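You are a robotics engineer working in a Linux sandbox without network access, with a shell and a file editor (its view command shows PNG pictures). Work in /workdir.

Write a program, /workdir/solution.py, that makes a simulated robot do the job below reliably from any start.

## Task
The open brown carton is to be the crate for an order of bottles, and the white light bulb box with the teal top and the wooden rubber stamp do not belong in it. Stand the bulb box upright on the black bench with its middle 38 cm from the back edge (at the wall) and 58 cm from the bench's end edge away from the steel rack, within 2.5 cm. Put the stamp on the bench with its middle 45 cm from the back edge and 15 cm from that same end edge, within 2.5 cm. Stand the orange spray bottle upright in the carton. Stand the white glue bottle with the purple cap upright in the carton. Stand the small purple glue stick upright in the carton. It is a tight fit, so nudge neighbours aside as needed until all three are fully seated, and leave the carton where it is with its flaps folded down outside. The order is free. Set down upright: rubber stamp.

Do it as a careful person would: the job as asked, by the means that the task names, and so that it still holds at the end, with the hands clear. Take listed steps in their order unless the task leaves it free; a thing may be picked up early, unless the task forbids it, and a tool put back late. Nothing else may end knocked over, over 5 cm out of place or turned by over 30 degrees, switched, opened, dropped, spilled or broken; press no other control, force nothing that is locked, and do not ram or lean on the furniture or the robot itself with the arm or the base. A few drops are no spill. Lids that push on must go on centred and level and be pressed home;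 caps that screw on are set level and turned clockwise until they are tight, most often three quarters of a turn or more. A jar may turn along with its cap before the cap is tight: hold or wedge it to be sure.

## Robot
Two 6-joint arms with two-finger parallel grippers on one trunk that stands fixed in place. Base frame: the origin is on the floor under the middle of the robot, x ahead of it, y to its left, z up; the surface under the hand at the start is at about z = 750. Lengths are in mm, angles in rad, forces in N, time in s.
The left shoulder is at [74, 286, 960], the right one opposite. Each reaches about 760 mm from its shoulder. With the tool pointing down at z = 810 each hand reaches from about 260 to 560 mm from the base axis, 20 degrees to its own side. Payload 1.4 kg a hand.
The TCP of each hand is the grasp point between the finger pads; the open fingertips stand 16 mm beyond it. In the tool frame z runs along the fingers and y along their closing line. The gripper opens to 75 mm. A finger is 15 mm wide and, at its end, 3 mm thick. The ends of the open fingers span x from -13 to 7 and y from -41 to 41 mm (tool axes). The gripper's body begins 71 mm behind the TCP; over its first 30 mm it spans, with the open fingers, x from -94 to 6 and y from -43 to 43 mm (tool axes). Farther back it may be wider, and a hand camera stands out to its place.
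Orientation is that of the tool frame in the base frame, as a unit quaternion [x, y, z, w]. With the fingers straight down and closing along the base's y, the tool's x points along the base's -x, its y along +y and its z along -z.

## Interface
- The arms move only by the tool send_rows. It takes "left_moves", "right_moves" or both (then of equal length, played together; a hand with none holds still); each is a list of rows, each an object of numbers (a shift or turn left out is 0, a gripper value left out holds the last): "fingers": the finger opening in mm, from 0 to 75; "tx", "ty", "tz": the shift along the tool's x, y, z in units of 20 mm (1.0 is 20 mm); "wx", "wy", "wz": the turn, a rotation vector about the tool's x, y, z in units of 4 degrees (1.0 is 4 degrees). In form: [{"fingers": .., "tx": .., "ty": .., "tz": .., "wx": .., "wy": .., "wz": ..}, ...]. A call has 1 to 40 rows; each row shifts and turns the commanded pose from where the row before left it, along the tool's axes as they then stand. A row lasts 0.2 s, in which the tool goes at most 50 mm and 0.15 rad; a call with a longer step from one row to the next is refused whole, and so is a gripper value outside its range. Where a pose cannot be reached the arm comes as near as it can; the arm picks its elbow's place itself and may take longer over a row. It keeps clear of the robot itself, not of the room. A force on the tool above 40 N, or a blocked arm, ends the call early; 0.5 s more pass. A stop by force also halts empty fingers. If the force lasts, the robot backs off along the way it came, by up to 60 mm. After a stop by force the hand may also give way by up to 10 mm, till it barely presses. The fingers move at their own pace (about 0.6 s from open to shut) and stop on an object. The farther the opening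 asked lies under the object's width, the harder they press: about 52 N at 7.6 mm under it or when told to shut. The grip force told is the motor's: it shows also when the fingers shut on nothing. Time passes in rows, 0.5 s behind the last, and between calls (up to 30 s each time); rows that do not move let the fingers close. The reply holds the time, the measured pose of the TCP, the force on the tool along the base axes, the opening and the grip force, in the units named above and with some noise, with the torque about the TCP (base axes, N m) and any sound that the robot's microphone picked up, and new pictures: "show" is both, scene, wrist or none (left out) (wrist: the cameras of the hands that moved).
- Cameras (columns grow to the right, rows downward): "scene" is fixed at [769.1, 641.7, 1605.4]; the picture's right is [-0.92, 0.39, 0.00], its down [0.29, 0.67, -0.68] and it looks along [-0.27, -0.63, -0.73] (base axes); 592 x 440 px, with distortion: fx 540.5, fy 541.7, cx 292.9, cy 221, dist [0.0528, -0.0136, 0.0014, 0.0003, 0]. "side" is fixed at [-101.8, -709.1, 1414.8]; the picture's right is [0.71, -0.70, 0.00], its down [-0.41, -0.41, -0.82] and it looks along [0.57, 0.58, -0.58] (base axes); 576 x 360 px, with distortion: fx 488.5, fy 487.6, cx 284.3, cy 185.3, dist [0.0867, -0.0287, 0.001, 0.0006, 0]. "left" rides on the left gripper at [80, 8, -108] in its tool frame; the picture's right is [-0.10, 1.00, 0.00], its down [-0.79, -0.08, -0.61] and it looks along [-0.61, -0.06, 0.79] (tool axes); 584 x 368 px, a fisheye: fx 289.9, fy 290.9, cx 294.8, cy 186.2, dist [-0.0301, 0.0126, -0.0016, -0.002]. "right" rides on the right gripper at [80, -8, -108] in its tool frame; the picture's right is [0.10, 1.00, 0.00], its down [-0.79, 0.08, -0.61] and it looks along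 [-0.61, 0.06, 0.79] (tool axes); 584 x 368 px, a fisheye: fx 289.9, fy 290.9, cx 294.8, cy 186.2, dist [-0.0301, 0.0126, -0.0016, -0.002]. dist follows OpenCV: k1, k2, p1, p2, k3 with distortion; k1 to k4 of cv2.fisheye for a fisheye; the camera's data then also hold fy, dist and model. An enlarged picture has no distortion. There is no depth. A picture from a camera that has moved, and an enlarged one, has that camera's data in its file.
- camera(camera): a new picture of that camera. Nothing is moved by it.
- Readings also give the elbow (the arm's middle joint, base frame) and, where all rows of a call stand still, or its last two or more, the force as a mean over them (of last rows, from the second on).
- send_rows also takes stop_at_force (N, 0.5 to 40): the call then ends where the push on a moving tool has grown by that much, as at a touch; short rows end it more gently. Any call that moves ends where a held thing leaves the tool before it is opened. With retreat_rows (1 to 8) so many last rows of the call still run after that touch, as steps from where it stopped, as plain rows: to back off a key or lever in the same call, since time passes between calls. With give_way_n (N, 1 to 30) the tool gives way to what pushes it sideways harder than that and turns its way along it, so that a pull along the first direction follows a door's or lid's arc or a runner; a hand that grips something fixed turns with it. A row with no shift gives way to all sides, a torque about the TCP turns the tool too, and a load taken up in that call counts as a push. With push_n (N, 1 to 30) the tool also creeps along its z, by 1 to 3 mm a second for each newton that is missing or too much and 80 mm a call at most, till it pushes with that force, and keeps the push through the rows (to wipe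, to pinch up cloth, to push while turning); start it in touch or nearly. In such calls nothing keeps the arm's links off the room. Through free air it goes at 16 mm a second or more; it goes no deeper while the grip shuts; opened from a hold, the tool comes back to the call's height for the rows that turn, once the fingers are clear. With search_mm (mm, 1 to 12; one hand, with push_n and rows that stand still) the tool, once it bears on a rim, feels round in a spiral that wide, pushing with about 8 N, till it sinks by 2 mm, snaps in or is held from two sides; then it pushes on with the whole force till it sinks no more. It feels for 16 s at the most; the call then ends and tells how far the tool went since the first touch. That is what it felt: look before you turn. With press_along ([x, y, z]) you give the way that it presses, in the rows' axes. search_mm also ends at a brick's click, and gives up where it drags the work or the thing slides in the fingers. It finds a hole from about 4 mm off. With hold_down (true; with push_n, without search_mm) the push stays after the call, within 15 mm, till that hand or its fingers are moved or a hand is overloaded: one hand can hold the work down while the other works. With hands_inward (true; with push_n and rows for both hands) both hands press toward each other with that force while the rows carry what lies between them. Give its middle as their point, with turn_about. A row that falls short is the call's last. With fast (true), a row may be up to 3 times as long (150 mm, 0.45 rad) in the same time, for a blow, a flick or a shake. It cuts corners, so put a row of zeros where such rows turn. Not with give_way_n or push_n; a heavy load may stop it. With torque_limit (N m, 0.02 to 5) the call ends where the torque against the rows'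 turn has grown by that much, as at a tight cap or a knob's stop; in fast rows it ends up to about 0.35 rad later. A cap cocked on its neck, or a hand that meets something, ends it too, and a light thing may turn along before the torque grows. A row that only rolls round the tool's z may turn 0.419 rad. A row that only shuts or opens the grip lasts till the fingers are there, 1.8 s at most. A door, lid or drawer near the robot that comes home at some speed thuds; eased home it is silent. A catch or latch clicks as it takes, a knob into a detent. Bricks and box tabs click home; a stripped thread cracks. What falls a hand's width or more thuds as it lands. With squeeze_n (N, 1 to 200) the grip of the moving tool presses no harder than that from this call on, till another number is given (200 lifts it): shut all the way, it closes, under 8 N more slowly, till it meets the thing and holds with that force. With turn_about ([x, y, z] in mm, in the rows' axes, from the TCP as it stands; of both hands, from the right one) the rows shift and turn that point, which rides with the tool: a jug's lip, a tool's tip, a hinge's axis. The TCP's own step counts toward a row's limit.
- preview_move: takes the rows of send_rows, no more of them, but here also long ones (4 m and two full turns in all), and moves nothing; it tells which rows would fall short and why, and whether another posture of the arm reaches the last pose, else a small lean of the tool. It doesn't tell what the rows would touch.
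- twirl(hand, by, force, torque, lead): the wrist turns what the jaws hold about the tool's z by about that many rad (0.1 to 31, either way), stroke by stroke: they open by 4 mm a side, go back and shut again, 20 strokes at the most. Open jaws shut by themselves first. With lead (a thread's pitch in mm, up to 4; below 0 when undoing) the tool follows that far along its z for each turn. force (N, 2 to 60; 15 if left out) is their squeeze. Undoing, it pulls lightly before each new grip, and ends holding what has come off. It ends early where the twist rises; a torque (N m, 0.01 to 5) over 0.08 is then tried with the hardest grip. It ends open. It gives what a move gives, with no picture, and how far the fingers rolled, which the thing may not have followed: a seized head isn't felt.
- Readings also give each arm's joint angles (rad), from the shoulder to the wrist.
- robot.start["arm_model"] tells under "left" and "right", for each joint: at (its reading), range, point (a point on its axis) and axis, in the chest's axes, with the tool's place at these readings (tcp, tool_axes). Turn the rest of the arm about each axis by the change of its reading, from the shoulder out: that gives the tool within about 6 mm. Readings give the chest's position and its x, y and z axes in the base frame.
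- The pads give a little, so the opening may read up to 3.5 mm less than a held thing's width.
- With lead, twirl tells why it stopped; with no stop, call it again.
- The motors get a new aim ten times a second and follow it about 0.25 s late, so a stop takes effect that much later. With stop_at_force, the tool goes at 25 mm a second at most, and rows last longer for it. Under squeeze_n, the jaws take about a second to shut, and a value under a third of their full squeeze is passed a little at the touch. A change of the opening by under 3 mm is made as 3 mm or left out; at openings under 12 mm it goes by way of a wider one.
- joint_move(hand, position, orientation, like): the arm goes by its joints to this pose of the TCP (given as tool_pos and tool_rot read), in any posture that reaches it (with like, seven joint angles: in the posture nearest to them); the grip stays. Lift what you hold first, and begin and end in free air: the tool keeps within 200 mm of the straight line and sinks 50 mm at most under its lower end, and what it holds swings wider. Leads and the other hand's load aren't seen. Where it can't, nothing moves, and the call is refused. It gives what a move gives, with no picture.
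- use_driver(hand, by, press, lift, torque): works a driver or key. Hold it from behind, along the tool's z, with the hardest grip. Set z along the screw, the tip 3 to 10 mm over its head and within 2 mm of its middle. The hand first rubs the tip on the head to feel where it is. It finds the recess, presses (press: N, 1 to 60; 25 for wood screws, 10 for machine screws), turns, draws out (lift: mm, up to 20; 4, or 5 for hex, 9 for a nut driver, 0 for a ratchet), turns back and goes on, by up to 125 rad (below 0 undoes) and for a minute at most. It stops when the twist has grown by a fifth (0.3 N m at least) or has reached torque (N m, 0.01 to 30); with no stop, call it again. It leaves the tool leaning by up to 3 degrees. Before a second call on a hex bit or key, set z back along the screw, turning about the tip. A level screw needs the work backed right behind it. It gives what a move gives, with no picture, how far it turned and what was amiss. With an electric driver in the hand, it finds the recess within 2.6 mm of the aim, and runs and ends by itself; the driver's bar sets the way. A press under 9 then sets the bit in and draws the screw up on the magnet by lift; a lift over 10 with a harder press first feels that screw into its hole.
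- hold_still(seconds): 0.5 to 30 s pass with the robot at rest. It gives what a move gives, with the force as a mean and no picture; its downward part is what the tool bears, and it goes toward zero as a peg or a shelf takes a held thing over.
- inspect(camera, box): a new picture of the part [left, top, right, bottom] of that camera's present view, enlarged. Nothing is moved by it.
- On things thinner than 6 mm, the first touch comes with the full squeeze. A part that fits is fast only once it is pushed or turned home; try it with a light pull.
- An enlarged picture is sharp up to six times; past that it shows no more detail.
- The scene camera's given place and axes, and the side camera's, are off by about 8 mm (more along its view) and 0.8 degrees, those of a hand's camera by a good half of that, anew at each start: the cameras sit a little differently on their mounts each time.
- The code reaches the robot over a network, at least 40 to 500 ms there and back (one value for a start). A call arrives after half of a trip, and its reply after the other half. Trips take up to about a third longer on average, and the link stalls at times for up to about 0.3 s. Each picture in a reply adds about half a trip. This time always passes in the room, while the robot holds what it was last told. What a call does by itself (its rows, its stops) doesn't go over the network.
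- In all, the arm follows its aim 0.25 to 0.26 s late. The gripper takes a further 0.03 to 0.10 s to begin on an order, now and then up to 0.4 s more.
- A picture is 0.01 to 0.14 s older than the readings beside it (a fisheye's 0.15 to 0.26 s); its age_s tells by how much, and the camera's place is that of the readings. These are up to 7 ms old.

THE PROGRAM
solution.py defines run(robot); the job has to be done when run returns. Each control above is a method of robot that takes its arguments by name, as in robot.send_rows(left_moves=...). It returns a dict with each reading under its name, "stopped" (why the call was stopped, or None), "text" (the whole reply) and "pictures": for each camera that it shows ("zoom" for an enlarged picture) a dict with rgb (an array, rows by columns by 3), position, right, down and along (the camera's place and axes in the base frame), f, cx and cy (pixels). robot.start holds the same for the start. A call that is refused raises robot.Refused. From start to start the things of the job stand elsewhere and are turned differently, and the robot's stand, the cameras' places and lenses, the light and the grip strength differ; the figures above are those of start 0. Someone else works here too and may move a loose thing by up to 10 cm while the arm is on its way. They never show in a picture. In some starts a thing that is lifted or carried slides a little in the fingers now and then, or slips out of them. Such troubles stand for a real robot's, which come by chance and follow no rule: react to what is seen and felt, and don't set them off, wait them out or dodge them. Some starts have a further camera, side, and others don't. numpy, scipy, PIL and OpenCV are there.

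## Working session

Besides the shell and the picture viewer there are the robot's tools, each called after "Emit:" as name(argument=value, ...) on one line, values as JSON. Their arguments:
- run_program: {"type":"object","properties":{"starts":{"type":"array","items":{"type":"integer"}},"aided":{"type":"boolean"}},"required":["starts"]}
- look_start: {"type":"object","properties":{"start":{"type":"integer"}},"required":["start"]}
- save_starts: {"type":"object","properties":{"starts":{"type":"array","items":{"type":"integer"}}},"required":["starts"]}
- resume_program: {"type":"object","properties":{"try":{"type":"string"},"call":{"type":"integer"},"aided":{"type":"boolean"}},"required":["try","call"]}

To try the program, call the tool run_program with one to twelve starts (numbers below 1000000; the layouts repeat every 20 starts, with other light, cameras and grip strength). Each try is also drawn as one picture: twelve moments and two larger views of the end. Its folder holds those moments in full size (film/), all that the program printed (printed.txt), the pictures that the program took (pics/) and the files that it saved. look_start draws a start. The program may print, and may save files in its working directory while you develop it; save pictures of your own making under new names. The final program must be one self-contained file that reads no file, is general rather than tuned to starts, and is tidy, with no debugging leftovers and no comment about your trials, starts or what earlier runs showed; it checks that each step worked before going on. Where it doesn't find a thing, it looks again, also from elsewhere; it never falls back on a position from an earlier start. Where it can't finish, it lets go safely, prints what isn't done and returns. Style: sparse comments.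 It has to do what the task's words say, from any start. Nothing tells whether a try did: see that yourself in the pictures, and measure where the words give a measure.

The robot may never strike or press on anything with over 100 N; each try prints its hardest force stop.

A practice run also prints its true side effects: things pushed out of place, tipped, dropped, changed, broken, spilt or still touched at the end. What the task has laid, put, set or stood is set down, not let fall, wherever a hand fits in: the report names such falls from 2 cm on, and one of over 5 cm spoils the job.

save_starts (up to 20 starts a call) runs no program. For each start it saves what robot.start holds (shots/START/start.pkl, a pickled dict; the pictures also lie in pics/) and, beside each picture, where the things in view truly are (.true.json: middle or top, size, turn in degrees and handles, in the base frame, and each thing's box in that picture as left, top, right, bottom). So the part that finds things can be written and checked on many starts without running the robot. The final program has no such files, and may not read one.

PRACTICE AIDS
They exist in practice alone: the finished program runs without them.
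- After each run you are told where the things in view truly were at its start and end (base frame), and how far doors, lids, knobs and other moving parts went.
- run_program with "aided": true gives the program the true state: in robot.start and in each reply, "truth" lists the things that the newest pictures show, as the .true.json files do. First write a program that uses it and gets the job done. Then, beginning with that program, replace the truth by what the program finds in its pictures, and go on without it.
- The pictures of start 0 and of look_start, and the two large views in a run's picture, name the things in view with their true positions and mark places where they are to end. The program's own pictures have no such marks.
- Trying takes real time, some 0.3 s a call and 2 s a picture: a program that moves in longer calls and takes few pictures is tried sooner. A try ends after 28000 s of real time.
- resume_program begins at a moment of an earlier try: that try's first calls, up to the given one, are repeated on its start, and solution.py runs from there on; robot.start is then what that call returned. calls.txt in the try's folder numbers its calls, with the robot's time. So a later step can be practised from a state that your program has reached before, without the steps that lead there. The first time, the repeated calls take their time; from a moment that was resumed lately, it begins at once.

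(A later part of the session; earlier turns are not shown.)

```bash
cd /workdir && cat parts/4_world.py
```

```text
# ---------------------------------------------------------------- what is known of the bench

def spread_of(across, up, tilt, spin):
    return np.array([across, across, up, tilt * DEG, tilt * DEG, spin * DEG])


STANDING, LOOSE = spread_of(8, 0.3, 0.2, 12), spread_of(10, 6, 8, 12)
HELD, DRIFT = spread_of(2, 2, 1.5, 2), spread_of(0.4, 0, 0, 0.2)
BLOOM = 1.0  # pixels by which a light background eats into the dark bench


def moved(value, step):
    return nudge(value, step) if value.ndim == 2 else value + step


def camera_pose(picture):
    pose = np.eye(4)
    pose[:3] = np.stack([picture[key] for key in ("right", "down", "along", "position")], 1)
    return pose


def read_joints(reply, hand):
    return np.delete(reply[f"{hand}_joint angles"], 2)


def hand_bodies(tool, opening):
    return [(PALM, tool), (HAND_CAMERA, tool)] + [
        (finger, tool @ shift(y=side * opening / 2)) for side, finger in FINGERS.items()]


def middle_of(name, pose):
    return apply(pose, SOLIDS[name].centre[None])[0]


def bottom_of(name, pose):
    return apply(pose, SOLIDS[name].corners)[:, Z].min()


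def lying(name, degrees=360):
    """The thing on one side after another, centred over the origin."""
    poses = turn(X, 90 * DEG) @ turn(Z, np.arange(0, degrees, THINGS[name].sides) * DEG)
    return [shift(*-middle_of(name, pose)[:2], -bottom_of(name, pose)) @ pose for pose in poses]


class World:
    """A Kalman filter over the cameras, the arms' errors and the things' poses."""

    def __init__(self, state=(), covariance=np.zeros((0, 0))):
        self.state, self.covariance = dict(state), covariance.copy()

    def copy(self):
        return World(self.state, self.covariance)

    def adopt(self, other):
        self.state, self.covariance = other.state, other.covariance

    def mount_cameras(self, start):
        for camera, picture in start["pictures"].items():
            if camera in SIDES:
                tool = link_poses(camera, read_joints(start, camera))[-1]
                self.add(camera, inverse(tool) @ camera_pose(picture), spread_of(3.5, 4, 0.45, 0.45))
                self.add((camera, "base"), np.eye(4), spread_of(8, 8, 0.1, 0.1))
                self.add((camera, "joints"), np.zeros(6), np.array([1, 1.2, 1.2, 3, 3, 3]) * DEG)
            else:
                self.add(camera, camera_pose(picture), spread_of(8, 8, 0.7, 0.7))

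    def slot(self, key):
        return 6 * list(self.state).index(key) + np.arange(6)

    def add(self, key, value, spread):
        self.drop(key)
        self.state[key] = value
        self.covariance = np.pad(self.covariance, (0, 6))
        self.loosen(key, spread)

    def drop(self, key):
        if key in self.state:
            self.covariance = np.delete(np.delete(self.covariance, self.slot(key), 0), self.slot(key), 1)
            del self.state[key]

    def loosen(self, key, spread):
        self.covariance[self.slot(key), self.slot(key)] += spread ** 2

    @property
    def things(self):
        return {name: self.state[name] for name in THINGS if name in self.state}

    def links(self, hand, joints):
        """True poses of the links and the tool at these readings."""
        base = self.state[hand, "base"]
        return [base @ pose for pose in link_poses(hand, joints + self.state[hand, "joints"])]

    def joints(self, hand, tool):
        """The readings at which the tool truly has this pose."""
        return joints_for(hand, inverse(self.state[hand, "base"]) @ tool) - self.state[hand, "joints"]

    def arm_bodies(self, hand, joints, opening):
        *links, tool = self.links(hand, joints)
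        return list(zip((UPPER_ARM_BODY, FOREARM_BODY, WRIST_BODY), links)) + hand_bodies(tool, opening)

    def eye(self, view):
        pose = self.state[view.camera]
        if view.camera in SIDES:
            pose = self.links(view.camera, view.joints[view.camera])[-1] @ pose
        return nudge(pose, self.state.get(view, np.zeros(6)))

    def eye_slopes(self, view):
        slopes, pose = np.zeros((6, len(self.covariance))), self.eye(view)
        for key in (view, view.camera, (view.camera, "base"), (view.camera, "joints")):
            if key in self.state:
                varied = World({**self.state, key: moved(self.state[key], 1e-4 * np.eye(6))})
                slopes[:, self.slot(key)] = between(pose, varied.eye(view)).T / 1e-4
        return slopes

    def scenery(self, view, eye):
        """The things, then the robot's parts, with their poses in the camera's frame."""
        bodies = [(SOLIDS[name], pose) for name, pose in self.things.items()]
        for hand in SIDES:
            bodies += [(solid, pose) for solid, pose in
                       self.arm_bodies(hand, view.joints[hand], view.openings[hand])
                       if hand != view.camera or solid is PALM or solid in FINGERS.values()]
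        bodies += [(solid, np.eye(4)) for solid in TRUNK]
        return [(solid, inverse(eye) @ pose) for solid, pose in bodies]

    def outlines(self, view, names):
        """Each thing's outline, and the slopes of its points along their normals over the state."""
        eye, eye_slopes = self.eye(view), self.eye_slopes(view)
        bodies = self.scenery(view, eye)
        for name in names:
            line = view.outline(bodies, list(self.things).index(name))
            if len(line) < 8:
                continue
            pose = self.state[name]
            points = apply(pose, line.points)
            probes = view.project(apply(inverse(eye), points + 0.01 * np.eye(3)[:, None]))
            slope = ((probes - line.pixels) * line.normals).sum(-1).T / 0.01
            slopes = -np.hstack([slope, np.cross(points - eye[:3, 3], slope)]) @ eye_slopes
            slopes[:, self.slot(name)] += np.hstack([slope, np.cross(points - pose[:3, 3], slope)])
            yield name, line, slopes

    def fit(self, views, names):
        """Fits the outlines of these things. Gives the share of each outline that was found."""
        for view in views:
            self.add(view, np.zeros(6), view.unsteadiness)
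        prior, knowledge = dict(self.state), np.linalg.inv(self.covariance)
        change, information, shares = np.zeros(len(knowledge)), knowledge, {}
        for attempt in range(7):
            rows, settled = [], attempt > 0
            for view in views:
                for name, line, slopes in self.outlines(view, names):
                    noise = np.hypot(0.5, 0.5 * view.focal[0] / line.depth)
                    doubt = np.sqrt(((slopes @ self.covariance) * slopes).sum(1)) * 0.5 ** attempt
                    settled &= np.median(doubt / noise) < 2
                    offset, evidence = view.edges(line, np.hypot(doubt, 2 * noise))
                    rows.append((slopes, offset + slopes @ change, noise, doubt, evidence,
                                 np.full(len(line), min(1.0, 40 / len(line))), np.full(len(line), name)))
            if not rows:
                break
            slopes, offset, noise, doubt, evidence, worth, owner = map(np.concatenate, zip(*rows))
            for narrowing in (1.5, 1.0, 0.7, 0.5, 0.35, 0.25):
                width = np.hypot(narrowing * doubt, 1.5 * noise)
                weight = worth * evidence / noise ** 2 / (1 + ((offset - slopes @ change) / width) ** 2) ** 2
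                information = knowledge + (slopes.T * weight) @ slopes
                change = np.linalg.solve(information, slopes.T @ (weight * offset))
            self.state = {key: moved(value, step) for (key, value), step in zip(prior.items(), change.reshape(-1, 6))}
            found = evidence * (abs(offset - slopes @ change) < 2.5 * noise)
            shares = {name: (found @ (worth * (owner == name)) + 3) / (worth[owner == name].sum() + 6)
                      for name in names if worth[owner == name].sum() >= 15}
            if settled:
                break
        self.covariance = np.linalg.inv(information)
        for view in views:
            view.pose = self.eye(view)
            self.drop(view)
        return shares

    def agreement(self, name, views):
        index = list(self.things).index(name)
        scores = [view.match(self.scenery(view, self.eye(view)), index, 1)[0] for view in views]
        return np.nanmean(scores) if np.isfinite(scores).any() else 0.0

    def in_carton(self, points):
        if "carton" not in self.state:
            return False
        local = apply(inverse(self.state["carton"]), points[..., None, :])[..., 0, :2]
        return (abs(local) < CARTON_INSIDE).all(-1)

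    def packed(self, name):
        return name in self.state and self.in_carton(middle_of(name, self.state[name]))

    def floor_at(self, point):
        return BENCH_Z + CARTON_FLOOR * self.in_carton(point)

    def height(self, name):
        pose = self.state[name]
        return bottom_of(name, pose) - self.floor_at(middle_of(name, pose))

    def stands(self, name):
        return lean(self.state[name]) < 6 * DEG and abs(self.height(name)) < 8

    def lies(self, name):
        return abs(lean(self.state[name]) - 90 * DEG) < 10 * DEG and abs(self.height(name)) < 8

    def guesses(self, name, view, rests):
        """Scored poses at which a thing would explain a patch of its colour."""
        solid, thing, eye = SOLIDS[name], THINGS[name], self.eye(view)
        keys = [part.corners for part in solid.parts if part.colour == thing.colour]
        keys = keys if name == "box" else [np.vstack(keys)]
        bodies = self.scenery(view, eye)
        carton = bodies[:int(name != "carton")]
        middles, areas = view.patches(thing.colour)
        taken = cast_rays(bodies, view.rays(middles))[1] == thing.colour if len(areas) else []
        patches = [(middle, area) for middle, area, known in zip(middles, areas, taken) if area > 12 and not known]

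        def reached(pixel, height):
            ray = eye[:3, :3] @ view.rays(pixel[None])[0]
            return eye[:3, 3] + ray * (height - eye[Z, 3]) / min(ray[Z], -1e-3)

        for (middle, area), rest, key in itertools.product(patches, rests, keys):
            mark, girth = (key.min(0) + key.max(0))[None] / 2, np.sort(np.ptp(key, axis=0))
            height = BENCH_Z + apply(rest, mark)[0, Z]
            point = reached(middle, height)
            scale = view.focal[0] / norm(point - eye[:3, 3])
            if name == "stamp" and self.in_carton(point):
                continue
            if not (within_reach(name, point) and 0.06 < area / (girth[1] * girth[2] * scale ** 2) < 6):
                continue
            for yaw in np.arange(0, thing.period if lean(rest) < 0.1 else 360, 22.5) * DEG:
                turned = turn(Z, yaw) @ rest
                placed = shift(*(point - apply(turned, mark)[0])) @ turned
                score, slide = view.match(carton + [(solid, inverse(eye) @ placed)], len(carton),
                                          0.3 * girth[2] * scale + 2)
                if score > 0.2:
                    spot = reached(middle + slide, height)
                    yield score, shift(*(spot - point) + [0, 0, self.floor_at(spot) - BENCH_Z]) @ placed

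    def knob_guesses(self, views):
        """Scored poses in the carton at which a light ball stands out against the dark."""
        places = combinations(np.arange(-69, 70, 3), np.arange(-33, 34, 3))
        poses = self.state["carton"] @ shift(*places, CARTON_FLOOR)
        circle, total, count = ring(0, 1)[:, :2], 0, 12
        for view in views:
            eye = self.eye(view)
            centres = apply(inverse(eye), poses[:, :3, 3] + [0, 0, KNOB_Z])
            radii = (KNOB_RADIUS * view.focal[0] / norm(centres))[:, None, None]
            rings = np.stack([view.project(centres)[:, None] + k * radii * circle for k in (0.7, 1.25)])
            depth = cast_rays(self.scenery(view, eye), view.rays(rings.reshape(-1, 2)))[0]
            seen = (view.shows(rings) & (depth.reshape(rings.shape[:3]) > norm(centres)[:, None])).all(0)
            inner, outer = map(view.sample, rings)
            rise = np.clip(np.log((inner.mean(-1) + 6) / (outer.mean(-1) + 6)) / 0.4, -0.5, 1)
            total, count = total + (seen * rise * likeness(inner, WOOD)).sum(1), count + seen.sum(1)
        return [(score, pose @ turn(Z, yaw * DEG)) for score, pose in zip(total / count, poses)
                for yaw in range(0, 180, 45) if score > 0.25]

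    def attempt(self, name, pose, spread, views):
        """Fits one thing from a guess. Gives the share of its outline that was found, and the outcome."""
        trial = self.copy()
        trial.add(name, pose, spread)
        return trial.fit(views, [name]).get(name, 0), trial

    def confirm(self, name, pose, spread, views, known, bonus=1.0):
        """Like attempt, with a score that is zero if the thing isn't there."""
        share, trial = self.attempt(name, pose, spread, views)
        score = share * trial.agreement(name, views) * (1 if trial.stands(name) or trial.lies(name) else 0.65)
        middle = middle_of(name, trial.state[name])[None]
        apart = all(SOLIDS[other].distance(apply(inverse(trial.state[other]), middle)) > 5
                    for other in known - {name})
        least = 0.4 if name == "stamp" and not trial.packed(name) else 0.17
        DEBUG and print("   guess", name, pose[:3, 3].round(), round(heading(pose) / DEG), round(lean(pose) / DEG), "share", round(share, 2), "score", round(score, 2))
        return bonus * score * (apart and share > 0.55 and score > least), trial

    def find(self, name, views, known):
        """Looks for a thing where it was, and all over these pictures; it may have fallen since."""
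        blank, outcomes, tried, rests = self.copy(), [], [], [np.eye(4)]
        blank.drop(name)
        if name in self.state:
            outcomes = [blank.confirm(name, self.state[name], spread, views, known, 1.1)
                        for spread in (STANDING, LOOSE)]
            rests += lying(name, THINGS[name].period) if name != "carton" else []
        guesses = [guess for view in views for guess in blank.guesses(name, view, rests)]
        if name == "stamp":
            guesses += blank.knob_guesses(views)
        for _, pose in sorted(guesses, key=lambda guess: -guess[0]):
            steps = [between(pose, other) for other in tried]
            if len(tried) < 8 and not any(norm(step[:3]) < 20 and norm(step[3:]) < 0.6 for step in steps):
                tried.append(pose)
                outcomes.append(blank.confirm(name, pose, STANDING if lean(pose) < 0.1 else LOOSE, views, known))
        score, best = max(outcomes, key=lambda outcome: outcome[0], default=(0, None))
        if score:
            self.adopt(best)
        return score > 0

    def observe(self, views, names):
        """Takes in new pictures. Gives the things that they confirm, and those that they contradict."""
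        for name in names:
            self.loosen(name, DRIFT)
        trial = self.copy()
        shares = trial.fit(views, names)
        lost = [name for name, share in shares.items() if share < 0.5]
        DEBUG and print("   look", [view.camera for view in views], {name: round(float(share), 2) for name, share in shares.items()})
        if lost:
            trial = self.copy()
            trial.fit(views, [name for name in names if name not in lost])
        self.adopt(trial)
        return set(shares) - set(lost), lost

    def follow(self, name, slips, views):
        """Fits a held thing where it is expected, or else where it may have slipped to."""
        expected = self.state[name]
        share, trial = self.attempt(name, expected, HELD, views)
        DEBUG and print("   held", round(share, 2))
        dim = self.packed(name) and middle_of(name, expected)[Z] < BENCH_Z + CARTON_RIM
        if 0 < share < 0.75 and not dim:
            others = [self.attempt(name, expected, LOOSE, views)]
            if others[0][0] < 0.75:
                ratings = [World({**self.state, name: slip}).agreement(name, views) for slip in slips]
                others += [self.attempt(name, slip, LOOSE, views) for slip in slips[np.argsort(ratings)[-3:]]]
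            best = max(others, key=lambda other: other[0])
            DEBUG and print("   held or", [round(other[0], 2) for other in others])
            if best[0] > max(share + 0.1, 0.65):
                share, trial = best
        self.add(name, trial.state[name] if share > 0.5 else expected, HELD)

    def rest(self, name):
        """A thing that was let go of nearly upright comes to stand exactly so."""
        pose, spread = self.state[name], LOOSE / 3
        if lean(pose) < 10 * DEG:
            x, y, _ = middle_of(name, pose)
            upright = shift(0, 0, self.floor_at(pose[:3, 3])) @ turn(Z, heading(pose))
            pose, spread = shift(*([x, y] - middle_of(name, upright)[:2])) @ upright, spread_of(2.5, 0.3, 0.2, 3)
        self.add(name, pose, spread)

    def bench_sight(self, view, x, y):
        """The colours at these places on the bench top, and whether they are in plain view."""
        eye = self.eye(view)
        points = apply(inverse(eye), np.stack([x, y, np.full(x.shape, BENCH_Z)], -1))
        pixels = view.project(points)
        hit = cast_rays(self.scenery(view, eye), unit(points.reshape(-1, 3)))[1].reshape(x.shape)
        return view.sample(pixels), (view.shows(pixels) & (hit == NOTHING)).astype(np.uint8)

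    def edge_map(self, views, axis, across, along):
        """How clearly the colour changes at each of these places, going along a base axis."""
        total = count = 0
        grid = np.meshgrid(across, along)
        for view in views:
            eye = self.eye(view)[:3, 3] - [0, 0, BENCH_Z]
            pixel = ((grid[0] - eye[axis]) ** 2 + eye[Z] ** 2) / (eye[Z] * view.focal[0])
            places = grid[0] - BLOOM * pixel, grid[1]
            colours, seen = self.bench_sight(view, places[axis], places[1 - axis])
            weight = cv2.erode(seen, np.ones((3, 13), np.uint8)) * (grid[0] > eye[axis])
            change = norm(cv2.filter2D(colours, -1, np.array([[-1, -1, 0, 1, 1]]) / 2))
            total = total + weight * change / (cv2.dilate(change, np.ones((1, 21), np.uint8)) + 25)
            count = count + weight
        return total / (count + 0.5)

    def find_bench(self, views):
        """The frame at the corner between the back edge and the end edge away from the rack."""
        x, y = self.state["carton"][:2, 3]
        yaws = np.arange(-12, 12.1, 0.25) * DEG

        def lines(axis, across, along, middle):
            clarity = self.edge_map(views, axis, across, along)
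            slopes = np.tan(yaws) * (1 if axis == Y else -1)
            columns = np.arange(len(across)) + np.rint(np.outer(slopes, along - middle) / 3).astype(int)[..., None]
            sums = clarity[np.arange(len(along))[:, None], np.clip(columns, 0, len(across) - 1)].sum(1)
            return sums.max(1), across[sums.argmax(1)]

        back_score, back = lines(X, np.arange(x + 200, x + 800, 3), np.arange(y - 400, y + 400, 10), y)
        end_score, end = lines(Y, np.arange(y + 120, y + 750, 3), np.arange(x - 250, x + 400, 10), x)
        best = np.argmax(back_score + end_score)
        DEBUG and print("   bench", back[best] - x, end[best] - y, round(yaws[best] / DEG, 2), "scores", back_score[best].round(1), end_score[best].round(1))
        if min(back_score[best], end_score[best]) < 5:
            return None
        return (shift(x, y, BENCH_Z) @ turn(Z, yaws[best])
                @ shift(*np.array([back[best] - x, end[best] - y]) * np.cos(yaws[best])))

    def find_clutter(self, view, bench):
        """Low blocks over whatever else lies on the bench."""
        x, y = np.meshgrid(np.arange(25 - BENCH_DEPTH, -100, 5), np.arange(-1050, -25, 5))
        x, y = np.moveaxis(apply(bench, np.stack([x, y, 0 * x], -1))[..., :2], -1, 0)
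        colours, seen = self.bench_sight(view, x, y)
        red, yellow, light = tints(cv2.blur(colours, (3, 3)))
        odd = cv2.erode(seen, np.ones((5, 5), np.uint8)) * (np.hypot(red, yellow) > 0.4) * (light > 25)
        count, labels, stats, _ = cv2.connectedComponentsWithStats(cv2.dilate(odd, np.ones((3, 3), np.uint8)))
        for label in range(1, count):
            if stats[label, cv2.CC_STAT_AREA] > 60:
                spot = np.stack([x[labels == label], y[labels == label]], 1).astype(np.float32)
                corners = cv2.boxPoints(cv2.minAreaRect(spot))
                yield Solid(Part(PLAIN, [(*corner, BENCH_Z + z) for corner in corners for z in (0, 45)]))


def within_reach(name, point):
    """The carton stands where both arms get at it, the other things where one does."""
    reach = [norm(point[:2] - arm_base(hand)[:2]) for hand in SIDES]
    return point[X] > 100 and (max(reach) if name == "carton" else min(reach)) < 850
```

```bash
cd /workdir && cat parts/5_planning.py parts/6_arm.py
```

```text
# ---------------------------------------------------------------- planning

RANDOM = np.random.default_rng(0)
ANY_WAY = np.arange(0, 360, 15)
OPEN = 75.0
LEAVE_SPARE = 7.5
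TRANSIT_GAP = 24.0
HOPELESS = 20.0
JOINT_SWEEP = np.array([500, 500, 400, 280, 220, 130])


def grips_at(height, width, azimuths, tilts, cost=0.0, ahead=0.0, back=0.0):
    azimuth, tilt = combinations(np.array(azimuths) * DEG, np.array(tilts) * DEG)
    poses = turn(Z, azimuth) @ shift(ahead, 0, height) @ pointing(0.0, tilt) @ shift(z=-back)
    return poses, np.full(len(poses), width), cost + 0.5 * (tilt - 0.4) ** 2


# For each thing: poses of the tool in its frame, its width there, and how little the grip is liked.
GRIPS = {name: [np.concatenate(field) for field in zip(*kinds)] for name, kinds in {
    "box": [grips_at(height, 60.4, ANY_WAY[::6], range(-70, 91, 5), cost + abs(ahead) / 40, ahead)
            for height, cost in ((88, 0), (98, 0.4), (103, 1.2)) for ahead in range(-12, 13, 6)],
    "stamp": [grips_at(KNOB_Z, 2 * KNOB_RADIUS, ANY_WAY, [*range(-10, 66, 5), -50, -60, 75, 90], cost, back=back)
              for back, cost in ((0, 0), (4, 0.3), (8, 1.4))],
    "stick": [grips_at(height, 25, ANY_WAY, range(-72, 89, 8), cost, back=back)
              for height, back, cost in ((76, 0, 0), (86, 0, 0.3), (84, 10, 1.5))],
    "glue": [grips_at(141, 29.2, ANY_WAY, range(-80, 89, 8), back=3),
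             grips_at(75, 66.4, (90, 270), range(-80, 91, 10), 1.0, back=4)],
    "spray": [grips_at(209, 23.2, (0, 180), range(-20, 81, 5)),
              grips_at(147, 27, ANY_WAY, (-85, -75, -65, 65, 75, 85), 3.0)],
}.items()}


def opening_for(width, spare):
    return np.minimum(width + 2 * spare, OPEN)


def tightness(gap):
    return np.exp((6 - np.maximum(gap, -20)) / 2.5)


def strain(joints):
    room = joint_room(joints)
    awkward = 0.1 * (joints[..., 0] ** 2 + (joints[..., 4] - np.pi / 2) ** 2)
    return np.where(room > 0.05, np.exp((0.08 - room) / 0.06) + awkward, np.inf)


def gap_to(bodies, solid, poses, spacing):
    """The least distance of a solid from the bodies, for each of its poses."""
    flat = poses.reshape(-1, 4, 4)
    gap, skin = np.full(len(flat), FAR), solid.skin(spacing).astype(np.float32)
    radius = norm(solid.high - solid.low) / 2
    for other, place in bodies:
        local = (inverse(place) @ flat).astype(np.float32)
        centre = apply(local, solid.centre[None])[:, 0]
        away = norm(np.maximum(0, np.maximum(other.low - centre, centre - other.high)))
        near = np.nonzero(away < radius + FAR)[0]
        for first in range(0, len(near), 300):
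            some = near[first:first + 300]
            gap[some] = np.minimum(gap[some], other.distance(apply(local[some], skin)).min(-1))
    return gap.reshape(poses.shape[:-2])


def hand_gap(bodies, tools, opening):
    fingers = [gap_to(bodies, finger, tools @ shift(y=side * opening / 2), 5) for side, finger in FINGERS.items()]
    return np.min([*fingers, gap_to(bodies, PALM, tools, 10) - 1, gap_to(bodies, HAND_CAMERA, tools, 8) - 2], 0)


def slab_to(height):
    return Solid(Part(PLAIN, block((-500, 2000), (-2000, 2000), (0, height)))), np.eye(4)


def sample(costs, count):
    """Indices of cheap entries, picked loosely so that they differ."""
    order = np.argsort(costs + 0.5 * RANDOM.exponential(size=len(costs)))[:count]
    return order[costs[order] < 2 * HOPELESS]


def along(way, start, end):
    """The steps of a way between two distances from its beginning, which it may pass."""
    way = np.vstack([-way[1] * [1, 1, 1, 0, 0, 0], way])
    run = norm(way[:, :3]) * np.sign(np.arange(len(way)) - 0.5)
    return np.stack([np.interp(np.linspace(start, end, 12), run, column) for column in way.T], 1)


def length_of(way):
    return norm(way[-1, :3])


@dataclass
class Stop:
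    """Where a thing is taken or left, and the ways out from there: without it, and with it."""
    cost: float
    pose: np.ndarray
    bare: np.ndarray
    laden: np.ndarray


@dataclass
class Plan:
    cost: float
    name: str
    hand: str
    grip: np.ndarray
    width: float
    take: Stop
    leave: Stop
    parks: bool = False


class Planner:
    """Grips, ways and routes for one arm, and for the thing it is to move."""

    def __init__(self, world, hand, fixtures, name=None):
        self.world, self.hand, self.name = world, hand, name
        self.things = [(SOLIDS[other], pose) for other, pose in world.things.items() if other != name]
        self.bodies = self.things + fixtures + [slab_to(BENCH_Z + 3)]

    def arm_gap(self, joints, opening):
        _, fore, wrist, tools = self.world.links(self.hand, joints)
        return np.min([hand_gap(self.bodies, tools, opening), gap_to(self.bodies, FOREARM_BODY, fore, 25) - 10,
                       gap_to(self.bodies, WRIST_BODY, wrist, 25) - 10], 0)

    def lifts(self, poses, height, swing, count):
        """Steps up from each pose that let the thing's top lean toward the arm at the end."""
        outward = unit((poses[..., :3, 3] - arm_base(self.hand)) * [1, 1, 0])
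        part = np.linspace(0, 1, count)[:, None]
        spin = np.cross(outward, [0, 0, 1])[..., None, :] * swing * DEG * part ** 2
        return np.concatenate([np.broadcast_to(part * [0, 0, height], spin.shape), spin], -1)

    def reach_cost(self, poses, grips):
        """A first rating, by the joints alone, of holding the thing at a pose and above it."""
        height = np.where(self.world.in_carton(poses[..., :3, 3]), CARTON_RIM + 15, 45)
        raised = shift(z=height) @ nudge(poses, self.lifts(poses, 0, 12, 2)[..., 1, :])
        strains = sum(strain(self.world.joints(self.hand, pose @ grips)) for pose in (poses, raised))
        return strains + self.sag_cost(poses, grips)

    def sag_cost(self, poses, grips):
        """A load held far out from the wrist and the shoulder bends the arm too much."""
        thing = THINGS[self.name]
        load = apply(poses, np.array([[0, 0, thing.balance_z]]))[..., 0, :2]
        wrist = apply(poses @ grips, -WRIST_TO_TCP[None])[..., 0, :2]
        sag = thing.weight * (norm(load - wrist) ** 2 / STIFFNESS[-1]
                              + 1.4 * norm(load - arm_base(self.hand)[:2]) ** 2 / STIFFNESS[0])
        return (sag / 42) ** 6

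    def bare_way(self, tool, opening, own=()):
        """The best way out for the open hand, and its cost."""
        back, part = -tool[:3, Z], np.array([0, 0.1, 0.22, 0.36, 0.55, 0.75, 1])[:, None]
        ways = np.array([part * [*unit(way) * length, 0, 0, 0] for length in (65, 110)
                         for way in (back, back + [0, 0, 1], back + [0, 0, 9])])
        tools = nudge(tool, ways)
        joints = self.world.joints(self.hand, tools)
        gaps, own_gaps = self.arm_gap(joints, opening), hand_gap(own, tools, opening)
        costs = (strain(joints).max(1) + 0.7 * tightness(gaps.min(1)) + tightness(gaps).mean(1)
                 + tightness(own_gaps.min(1)) + tightness(np.minimum(gaps, own_gaps)[:, -1] - 12)
                 + 0.002 * norm(ways[:, -1]))
        return ways[costs.argmin()], costs.min()

    def laden_way(self, pose, grip, width):
        """The best way out with the thing in the hand, and its cost."""
        ways = np.array([self.lifts(pose, height, swing, 9) for height, swing in
                         ((50, 0), (55, 12), (145, 0), (147, 6), (150, 12), (155, 22))])
        poses, solid = nudge(pose, ways), SOLIDS[self.name]
        joints = self.world.joints(self.hand, poses @ grip)
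        gaps, own_gaps = self.arm_gap(joints, width), gap_to(self.things, solid, shift(z=10) @ poses, 6)
        own_gaps = np.where(own_gaps > own_gaps[:, :1] - 1, np.maximum(own_gaps, 10), own_gaps)
        end_gaps = np.minimum(gaps[:, -1], gap_to(self.things, solid, poses[:, -1], 6))
        costs = (strain(joints).max(1) + 0.5 * tightness(gaps.min(1)) + tightness(own_gaps.min(1))
                 + tightness(end_gaps - 12) + self.sag_cost(poses, grip).max(1)
                 + 150 * norm(ways[:, -1, 3:]) / ways[:, -1, Z] + 0.001 * ways[:, -1, Z])
        return ways[costs.argmin()], costs.min()

    def stop(self, pose, grip, width, spare, cost=0.0):
        bare, bare_cost = self.bare_way(pose @ grip, opening_for(width, spare), [(SOLIDS[self.name], pose)])
        laden, laden_cost = self.laden_way(pose, grip, width)
        return Stop(cost + bare_cost + laden_cost, pose, bare, laden)

    def grip_costs(self):
        """A first rating of each grip on the thing as it lies."""
        grips, widths, liking = GRIPS[self.name]
        pose, openings = self.world.state[self.name], opening_for(widths, THINGS[self.name].spare)
        costs = liking + self.reach_cost(pose, grips)
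        able = np.isfinite(costs)
        costs[able] += tightness(self.arm_gap(self.world.joints(self.hand, pose @ grips[able]), openings[able]))
        costs[able] += tightness(hand_gap([(SOLIDS[self.name], np.eye(4))], grips[able], openings[able]))
        return costs

    def likely_pairs(self, grips, widths, grip_costs, targets, target_costs, count):
        """Promising pairs of a grip and a target, with a first rating."""
        grip, target = combinations(np.nonzero(grip_costs < HOPELESS)[0], np.nonzero(target_costs < HOPELESS)[0])
        keep = sample((grip_costs[grip] + target_costs[target]) / 8, 12000)
        grip, target = grip[keep], target[keep]
        costs = grip_costs[grip] + target_costs[target] + self.reach_cost(targets[target], grips[grip])
        keep = sample(costs / 3, 600)
        grip, target = grip[keep], target[keep]
        joints = self.world.joints(self.hand, targets[target] @ grips[grip])
        costs = costs[keep] + tightness(self.arm_gap(joints, opening_for(widths[grip], LEAVE_SPARE)))
        keep = sample(costs, count)
        return grip[keep], target[keep], costs[keep]

    def transfers(self, targets, target_costs):
        grips, widths, liking = GRIPS[self.name]
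        pose, takes = self.world.state[self.name], {}
        for grip, target, _ in zip(*self.likely_pairs(grips, widths, self.grip_costs(), targets, target_costs, 14)):
            if grip not in takes:
                takes[grip] = self.stop(pose, grips[grip], widths[grip], THINGS[self.name].spare, liking[grip])
            leave = self.stop(targets[target], grips[grip], widths[grip], LEAVE_SPARE, target_costs[target])
            yield Plan(takes[grip].cost + leave.cost, self.name, self.hand, grips[grip], widths[grip],
                       takes[grip], leave)

    def leaves(self, grip, width, targets, target_costs):
        for target in self.likely_pairs(grip[None], np.array([width]), np.zeros(1), targets, target_costs, 12)[1]:
            yield self.stop(targets[target], grip, width, LEAVE_SPARE, target_costs[target])

    def onward_costs(self, poses, targets, target_costs):
        """A first rating of moving the thing between each of these poses and the best of the targets."""
        grips, widths, liking = GRIPS[self.name]
        liking = liking + tightness(hand_gap([slab_to(BENCH_Z + 3)], poses[:1] @ grips, widths))
        grip, _, costs = self.likely_pairs(grips, widths, liking, targets, target_costs, 40)
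        return (self.reach_cost(poses[:, None], grips[grip]) + costs).min(1, initial=np.inf)

    def transit_gap(self, joints, opening, grip):
        gap = self.arm_gap(joints, opening)
        if grip is None:
            return gap
        poses = self.world.links(self.hand, joints)[-1] @ inverse(grip)
        return np.minimum(gap, gap_to(self.bodies, SOLIDS[self.name], poses, 10))

    def leeway(self, poses, grip, width):
        """The least room that the arm and the held thing have at these poses."""
        joints = self.world.joints(self.hand, poses @ grip)
        if joint_room(joints).min() < 0:
            return -FAR
        own_gaps = gap_to(self.things, SOLIDS[self.name], shift(z=10) @ poses, 6)
        return min(self.arm_gap(joints, width).min(), own_gaps.min())

    def route(self, start, goal, opening, grip=None):
        """Joint angles to pass through on a clear way, or None."""
        ends = np.array([start, goal])
        end_gaps = self.transit_gap(ends, opening, grip)
        end_places = link_poses(self.hand, ends)[-1][:, :3, 3]

        def clear(a, b):
            joints = np.linspace(a, b, int(norm((b - a) * JOINT_SWEEP) / 15) + 2)
            away = norm(link_poses(self.hand, joints)[-1][:, None, :3, 3] - end_places)
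            needed = np.minimum((end_gaps - 3 + 0.12 * away).min(1), TRANSIT_GAP)
            return (self.transit_gap(joints, opening, grip) >= needed).all()

        if clear(start, goal):
            return ends
        for scatter in (0.2, 0.4):
            detours = RANDOM.normal([0, -0.6, -0.3, 0, 0, 0], [1, 0.7, 0.7, 0.8, 0.6, 0.8], (300, 6))
            stops = start + RANDOM.uniform(-0.1, 1.1, (300, 1)) * (goal - start) + scatter * detours
            stops = stops[joint_room(stops) > 0.1]
            nodes = np.vstack([ends, stops[self.transit_gap(stops, opening, grip) > TRANSIT_GAP + 3]])
            lengths, passed = norm((nodes[:, None] - nodes) * JOINT_SWEEP) + 60, set()
            for _ in range(120):
                before = dijkstra(lengths, indices=1, return_predecessors=True)[1]
                if before[0] < 0:
                    break
                path = [0]
                while path[-1] != 1:
                    path.append(before[path[-1]])
                for a, b in zip(path, path[1:]):
                    if (a, b) not in passed and not clear(nodes[a], nodes[b]):
                        lengths[a, b] = lengths[b, a] = np.inf
                        break
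                    passed.add((a, b))
                else:
                    return nodes[path]
        return None

    def viewpoints(self, point):
        """Joint angles at which the hand's camera has this point in plain view."""
        offset = point - arm_base(self.hand)
        azimuth, tilt, roll, distance = RANDOM.uniform([-0.8, 0, -1.2, 230], [0.8, 1.1, 1.2, 620], (2500, 4)).T
        tools = pointing(np.arctan2(offset[Y], offset[X]) + azimuth, tilt) @ turn(Z, roll)
        sight = self.world.state[self.hand][:3, 3] + distance[:, None] * [-0.35, 0, 0.94]
        tools[:, :3, 3] = point - apply(tools, sight[:, None])[:, 0]
        joints = self.world.joints(self.hand, tools)
        joints = joints[(joint_room(joints) > 0.12) & (tools[:, X, 3] > 200)]
        return joints[self.arm_gap(joints, OPEN) > TRANSIT_GAP + 3]


def ease_of_taking(world, name):
    """The cost of the best grip with either hand."""
    return min(Planner(world, hand, [], name).grip_costs().min() for hand in SIDES)


def footprints(name, poses):
    """How far the part of a thing that is inside the carton extends in each direction."""
    corners = SOLIDS[name].corners
    return (apply(poses, corners[corners[:, Z] < CARTON_RIM])[..., :2] @ ring(0, 1)[:, :2].T).max(-2)


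def crowding(these, those):
    return tightness((-these[:, None] - np.roll(those, 12, -1)).max(-1) - 1).astype(np.float32)


def carton_slots(world, name):
    """Upright poses in the carton, with their footprints and how tight they are."""
    carton, yaws = world.state["carton"], ANY_WAY[:1] if name == "stick" else ANY_WAY[:12]
    u, v, yaw = combinations(np.arange(-68, 69, 4), np.arange(-32, 33, 4), yaws * DEG)
    poses = shift(u, v, CARTON_FLOOR) @ turn(Z, yaw)
    extents = footprints(name, poses)
    costs = tightness(np.tile(CARTON_INSIDE, 2) - extents[:, ::6]).sum(1)
    for other, pose in world.things.items():
        if other not in (name, "carton") and world.packed(other):
            costs += crowding(extents, footprints(other, inverse(carton) @ pose[None]))[:, 0]
    keep = sample(costs, 450 if name == "stick" else 250)
    return carton @ poses[keep], extents[keep], costs[keep]


def turned(poses, costs, yaws):
    """Each pose at each of these further turns about its upright axis."""
    return (poses[:, None] @ turn(Z, yaws * DEG)).reshape(-1, 4, 4), np.repeat(costs, len(yaws))


def packing_targets(world, name, later):
    """Poses in the carton, rated also by the room they leave for the bottles that come later."""
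    poses, extents, costs = carton_slots(world, name)
    ahead, before = np.zeros((len(poses), 1), np.float32), None
    for other in later:
        slots, other_extents, other_costs = carton_slots(world, other)
        both, source = turned(slots, other_costs, ANY_WAY[::12])[0], world.state[other][None]
        reach = np.min([Planner(world, hand, [], other).onward_costs(both, source, np.zeros(1)) for hand in SIDES], 0)
        other_costs = other_costs + np.minimum(reach.reshape(-1, 2).min(1), 4)
        mutual = 0 if before is None else crowding(before, other_extents)
        ahead = (ahead[..., None] + mutual).min(1, initial=np.inf) + crowding(extents, other_extents) + other_costs
        ahead, before = ahead.astype(np.float32), other_extents
    ahead = ahead.min(1, initial=1e6)
    return turned(poses, costs + ahead - ahead.min(initial=1e6), ANY_WAY if name == "stick" else ANY_WAY[::12])


def parking_targets(world, name, bench, clutter, upright=True):
    """Poses on bare bench, away from the other things and from the goals."""
    spots = bench @ shift(*combinations(np.arange(90 - BENCH_DEPTH, -300, 30), np.arange(-950, -80, 30)))
    others = [(SOLIDS[other], pose) for other, pose in world.things.items() if other != name]
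    goals = [(SOLIDS[other], bench @ goal) for other, goal in GOALS.items() if other != name]
    gaps = gap_to(others + goals + clutter + [(RACK, bench)], ELBOW_ROOM, spots, 15)
    free, pose = gaps > (0 if upright else 35), world.state[name]
    costs = (FAR - gaps[free]) / 40 + norm(spots[free, :3, 3] - pose[:3, 3]) / 600
    poses, costs = turned(spots[free], costs, ANY_WAY[::2])
    return poses if upright else poses @ max(lying(name), key=lambda side: side[Z, :3] @ pose[Z, :3]), costs


# ---------------------------------------------------------------- moving a soft arm

FRICTION = np.array([0.28, 0.55, 0.6, 0.38, 0.42, 0.36]) * DEG
EMPTY = 3.0
ROW_KEYS = ("tx", "ty", "tz", "wx", "wy", "wz")
ROW_UNITS = np.repeat([20, 4 * DEG], 3)


class Arm:
    """Steers the joint readings to their aims, allowing for friction and for the load."""

    def __init__(self, robot, hand):
        self.robot, self.hand = robot, hand
        self.joints, self.opening = read_joints(robot.start, hand), robot.start[f"{hand}_grip_width"]
        self.aim = self.command = self.joints
        self.bias, self.drag = np.zeros(6), np.zeros(6)
        self.weight, self.balance = 0.0, np.zeros(3)

    def lead(self, joints):
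        """How far the command has to lie beyond these readings."""
        tools = link_poses(self.hand, joints + 1e-4 * np.eye(7, 6))[-1]
        heights = apply(tools, self.balance[None])[:, 0, Z]
        return self.bias + FRICTION * self.drag + self.weight * (heights[:6] - heights[6]) / 1e-4 / STIFFNESS

    def steps(self, commands):
        tools = link_poses(self.hand, commands)[-1]
        return between(np.eye(4), inverse(tools[:-1]) @ tools[1:])

    def send(self, rows, **options):
        try:
            reply = self.robot.send_rows(**{f"{self.hand}_moves": rows + [{}]}, **options)
        except self.robot.Refused as refusal:
            raise Trouble(f"a move was refused ({refusal})") from None
        self.joints, self.opening = read_joints(reply, self.hand), reply[f"{self.hand}_grip_width"]
        if reply["stopped"] or "out of reach" in reply["text"]:
            DEBUG and print("   STOP", reply["stopped"], reply["text"].splitlines()[-1], self.opening)
            self.weight *= self.opening > EMPTY
            self.drag = np.zeros(6)
            self.aim, self.command = self.joints, self.joints + self.lead(self.joints)
            raise Trouble(reply["stopped"] or "a pose was out of reach")

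    def go_through(self, commands):
        path = [self.command]
        for command in commands:
            for count in itertools.count(2):
                piece = np.linspace(path[-1], command, count)
                steps = self.steps(piece)
                if norm(steps[:, :3]).max() < 48 and norm(steps[:, 3:]).max() < 0.145:
                    break
            path.extend(piece[1:])
        for first in range(0, len(path) - 1, 38):
            piece = np.array(path[first:first + 39])
            self.send([dict(zip(ROW_KEYS, step)) for step in (self.steps(piece) / ROW_UNITS).tolist()])
            self.command = piece[-1]

    def play(self, aims):
        commands, before = [], self.joints
        for aim in aims:
            self.drag = np.clip(self.drag + (aim - before) / (0.1 * DEG), -1, 1)
            commands.append(np.clip(aim + self.lead(aim), JOINT_LOW - 0.02, JOINT_HIGH))
            before = aim
        self.go_through(commands)
        self.aim = aims[-1]

    def follow(self, path, pace, learn=0.5):
        """Goes through these joint angles at about that many mm a row, easing in and out."""
        if joint_room(path).min() < -0.03:
            raise Trouble("a pose was out of reach")
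        path = np.vstack([self.joints, path])
        run = np.append(0, np.cumsum(norm(np.diff(path, axis=0) * JOINT_SWEEP)))
        time = np.linspace(0, 1, int(1.5 * run[-1] / pace) + 3)[1:]
        self.play(np.stack([np.interp(run[-1] * time ** 2 * (3 - 2 * time), run, angles) for angles in path.T], 1))
        self.bias = np.clip(self.bias + learn * np.clip(self.aim - self.joints, -DEG, DEG), -2 * DEG, 2 * DEG)

    def miss(self):
        """From where the thing in the hand, or the empty tool, is to where it should be."""
        tools = link_poses(self.hand, np.array([self.joints, self.aim]))[-1]
        return np.diff(apply(tools, self.balance[None])[:, 0], axis=0)[0]

    def settle(self, within, tries=3):
        for _ in range(tries):
            if norm(self.miss() * [1, 1, 0.6]) > within:
                self.follow(self.aim, 20, learn=0.7)

    def bear(self, weight):
        """Takes up a load, or lets the bench have it, without moving."""
        commands, old = [], self.weight
        for self.weight in np.linspace(old, weight, int(abs(weight - old)) + 2)[1:]:
            commands.append(self.aim + self.lead(self.aim))
        self.go_through(commands)

    def set_fingers(self, *openings, **options):
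        self.send([{"fingers": float(opening)} for opening in openings] + [{}], **options)
```

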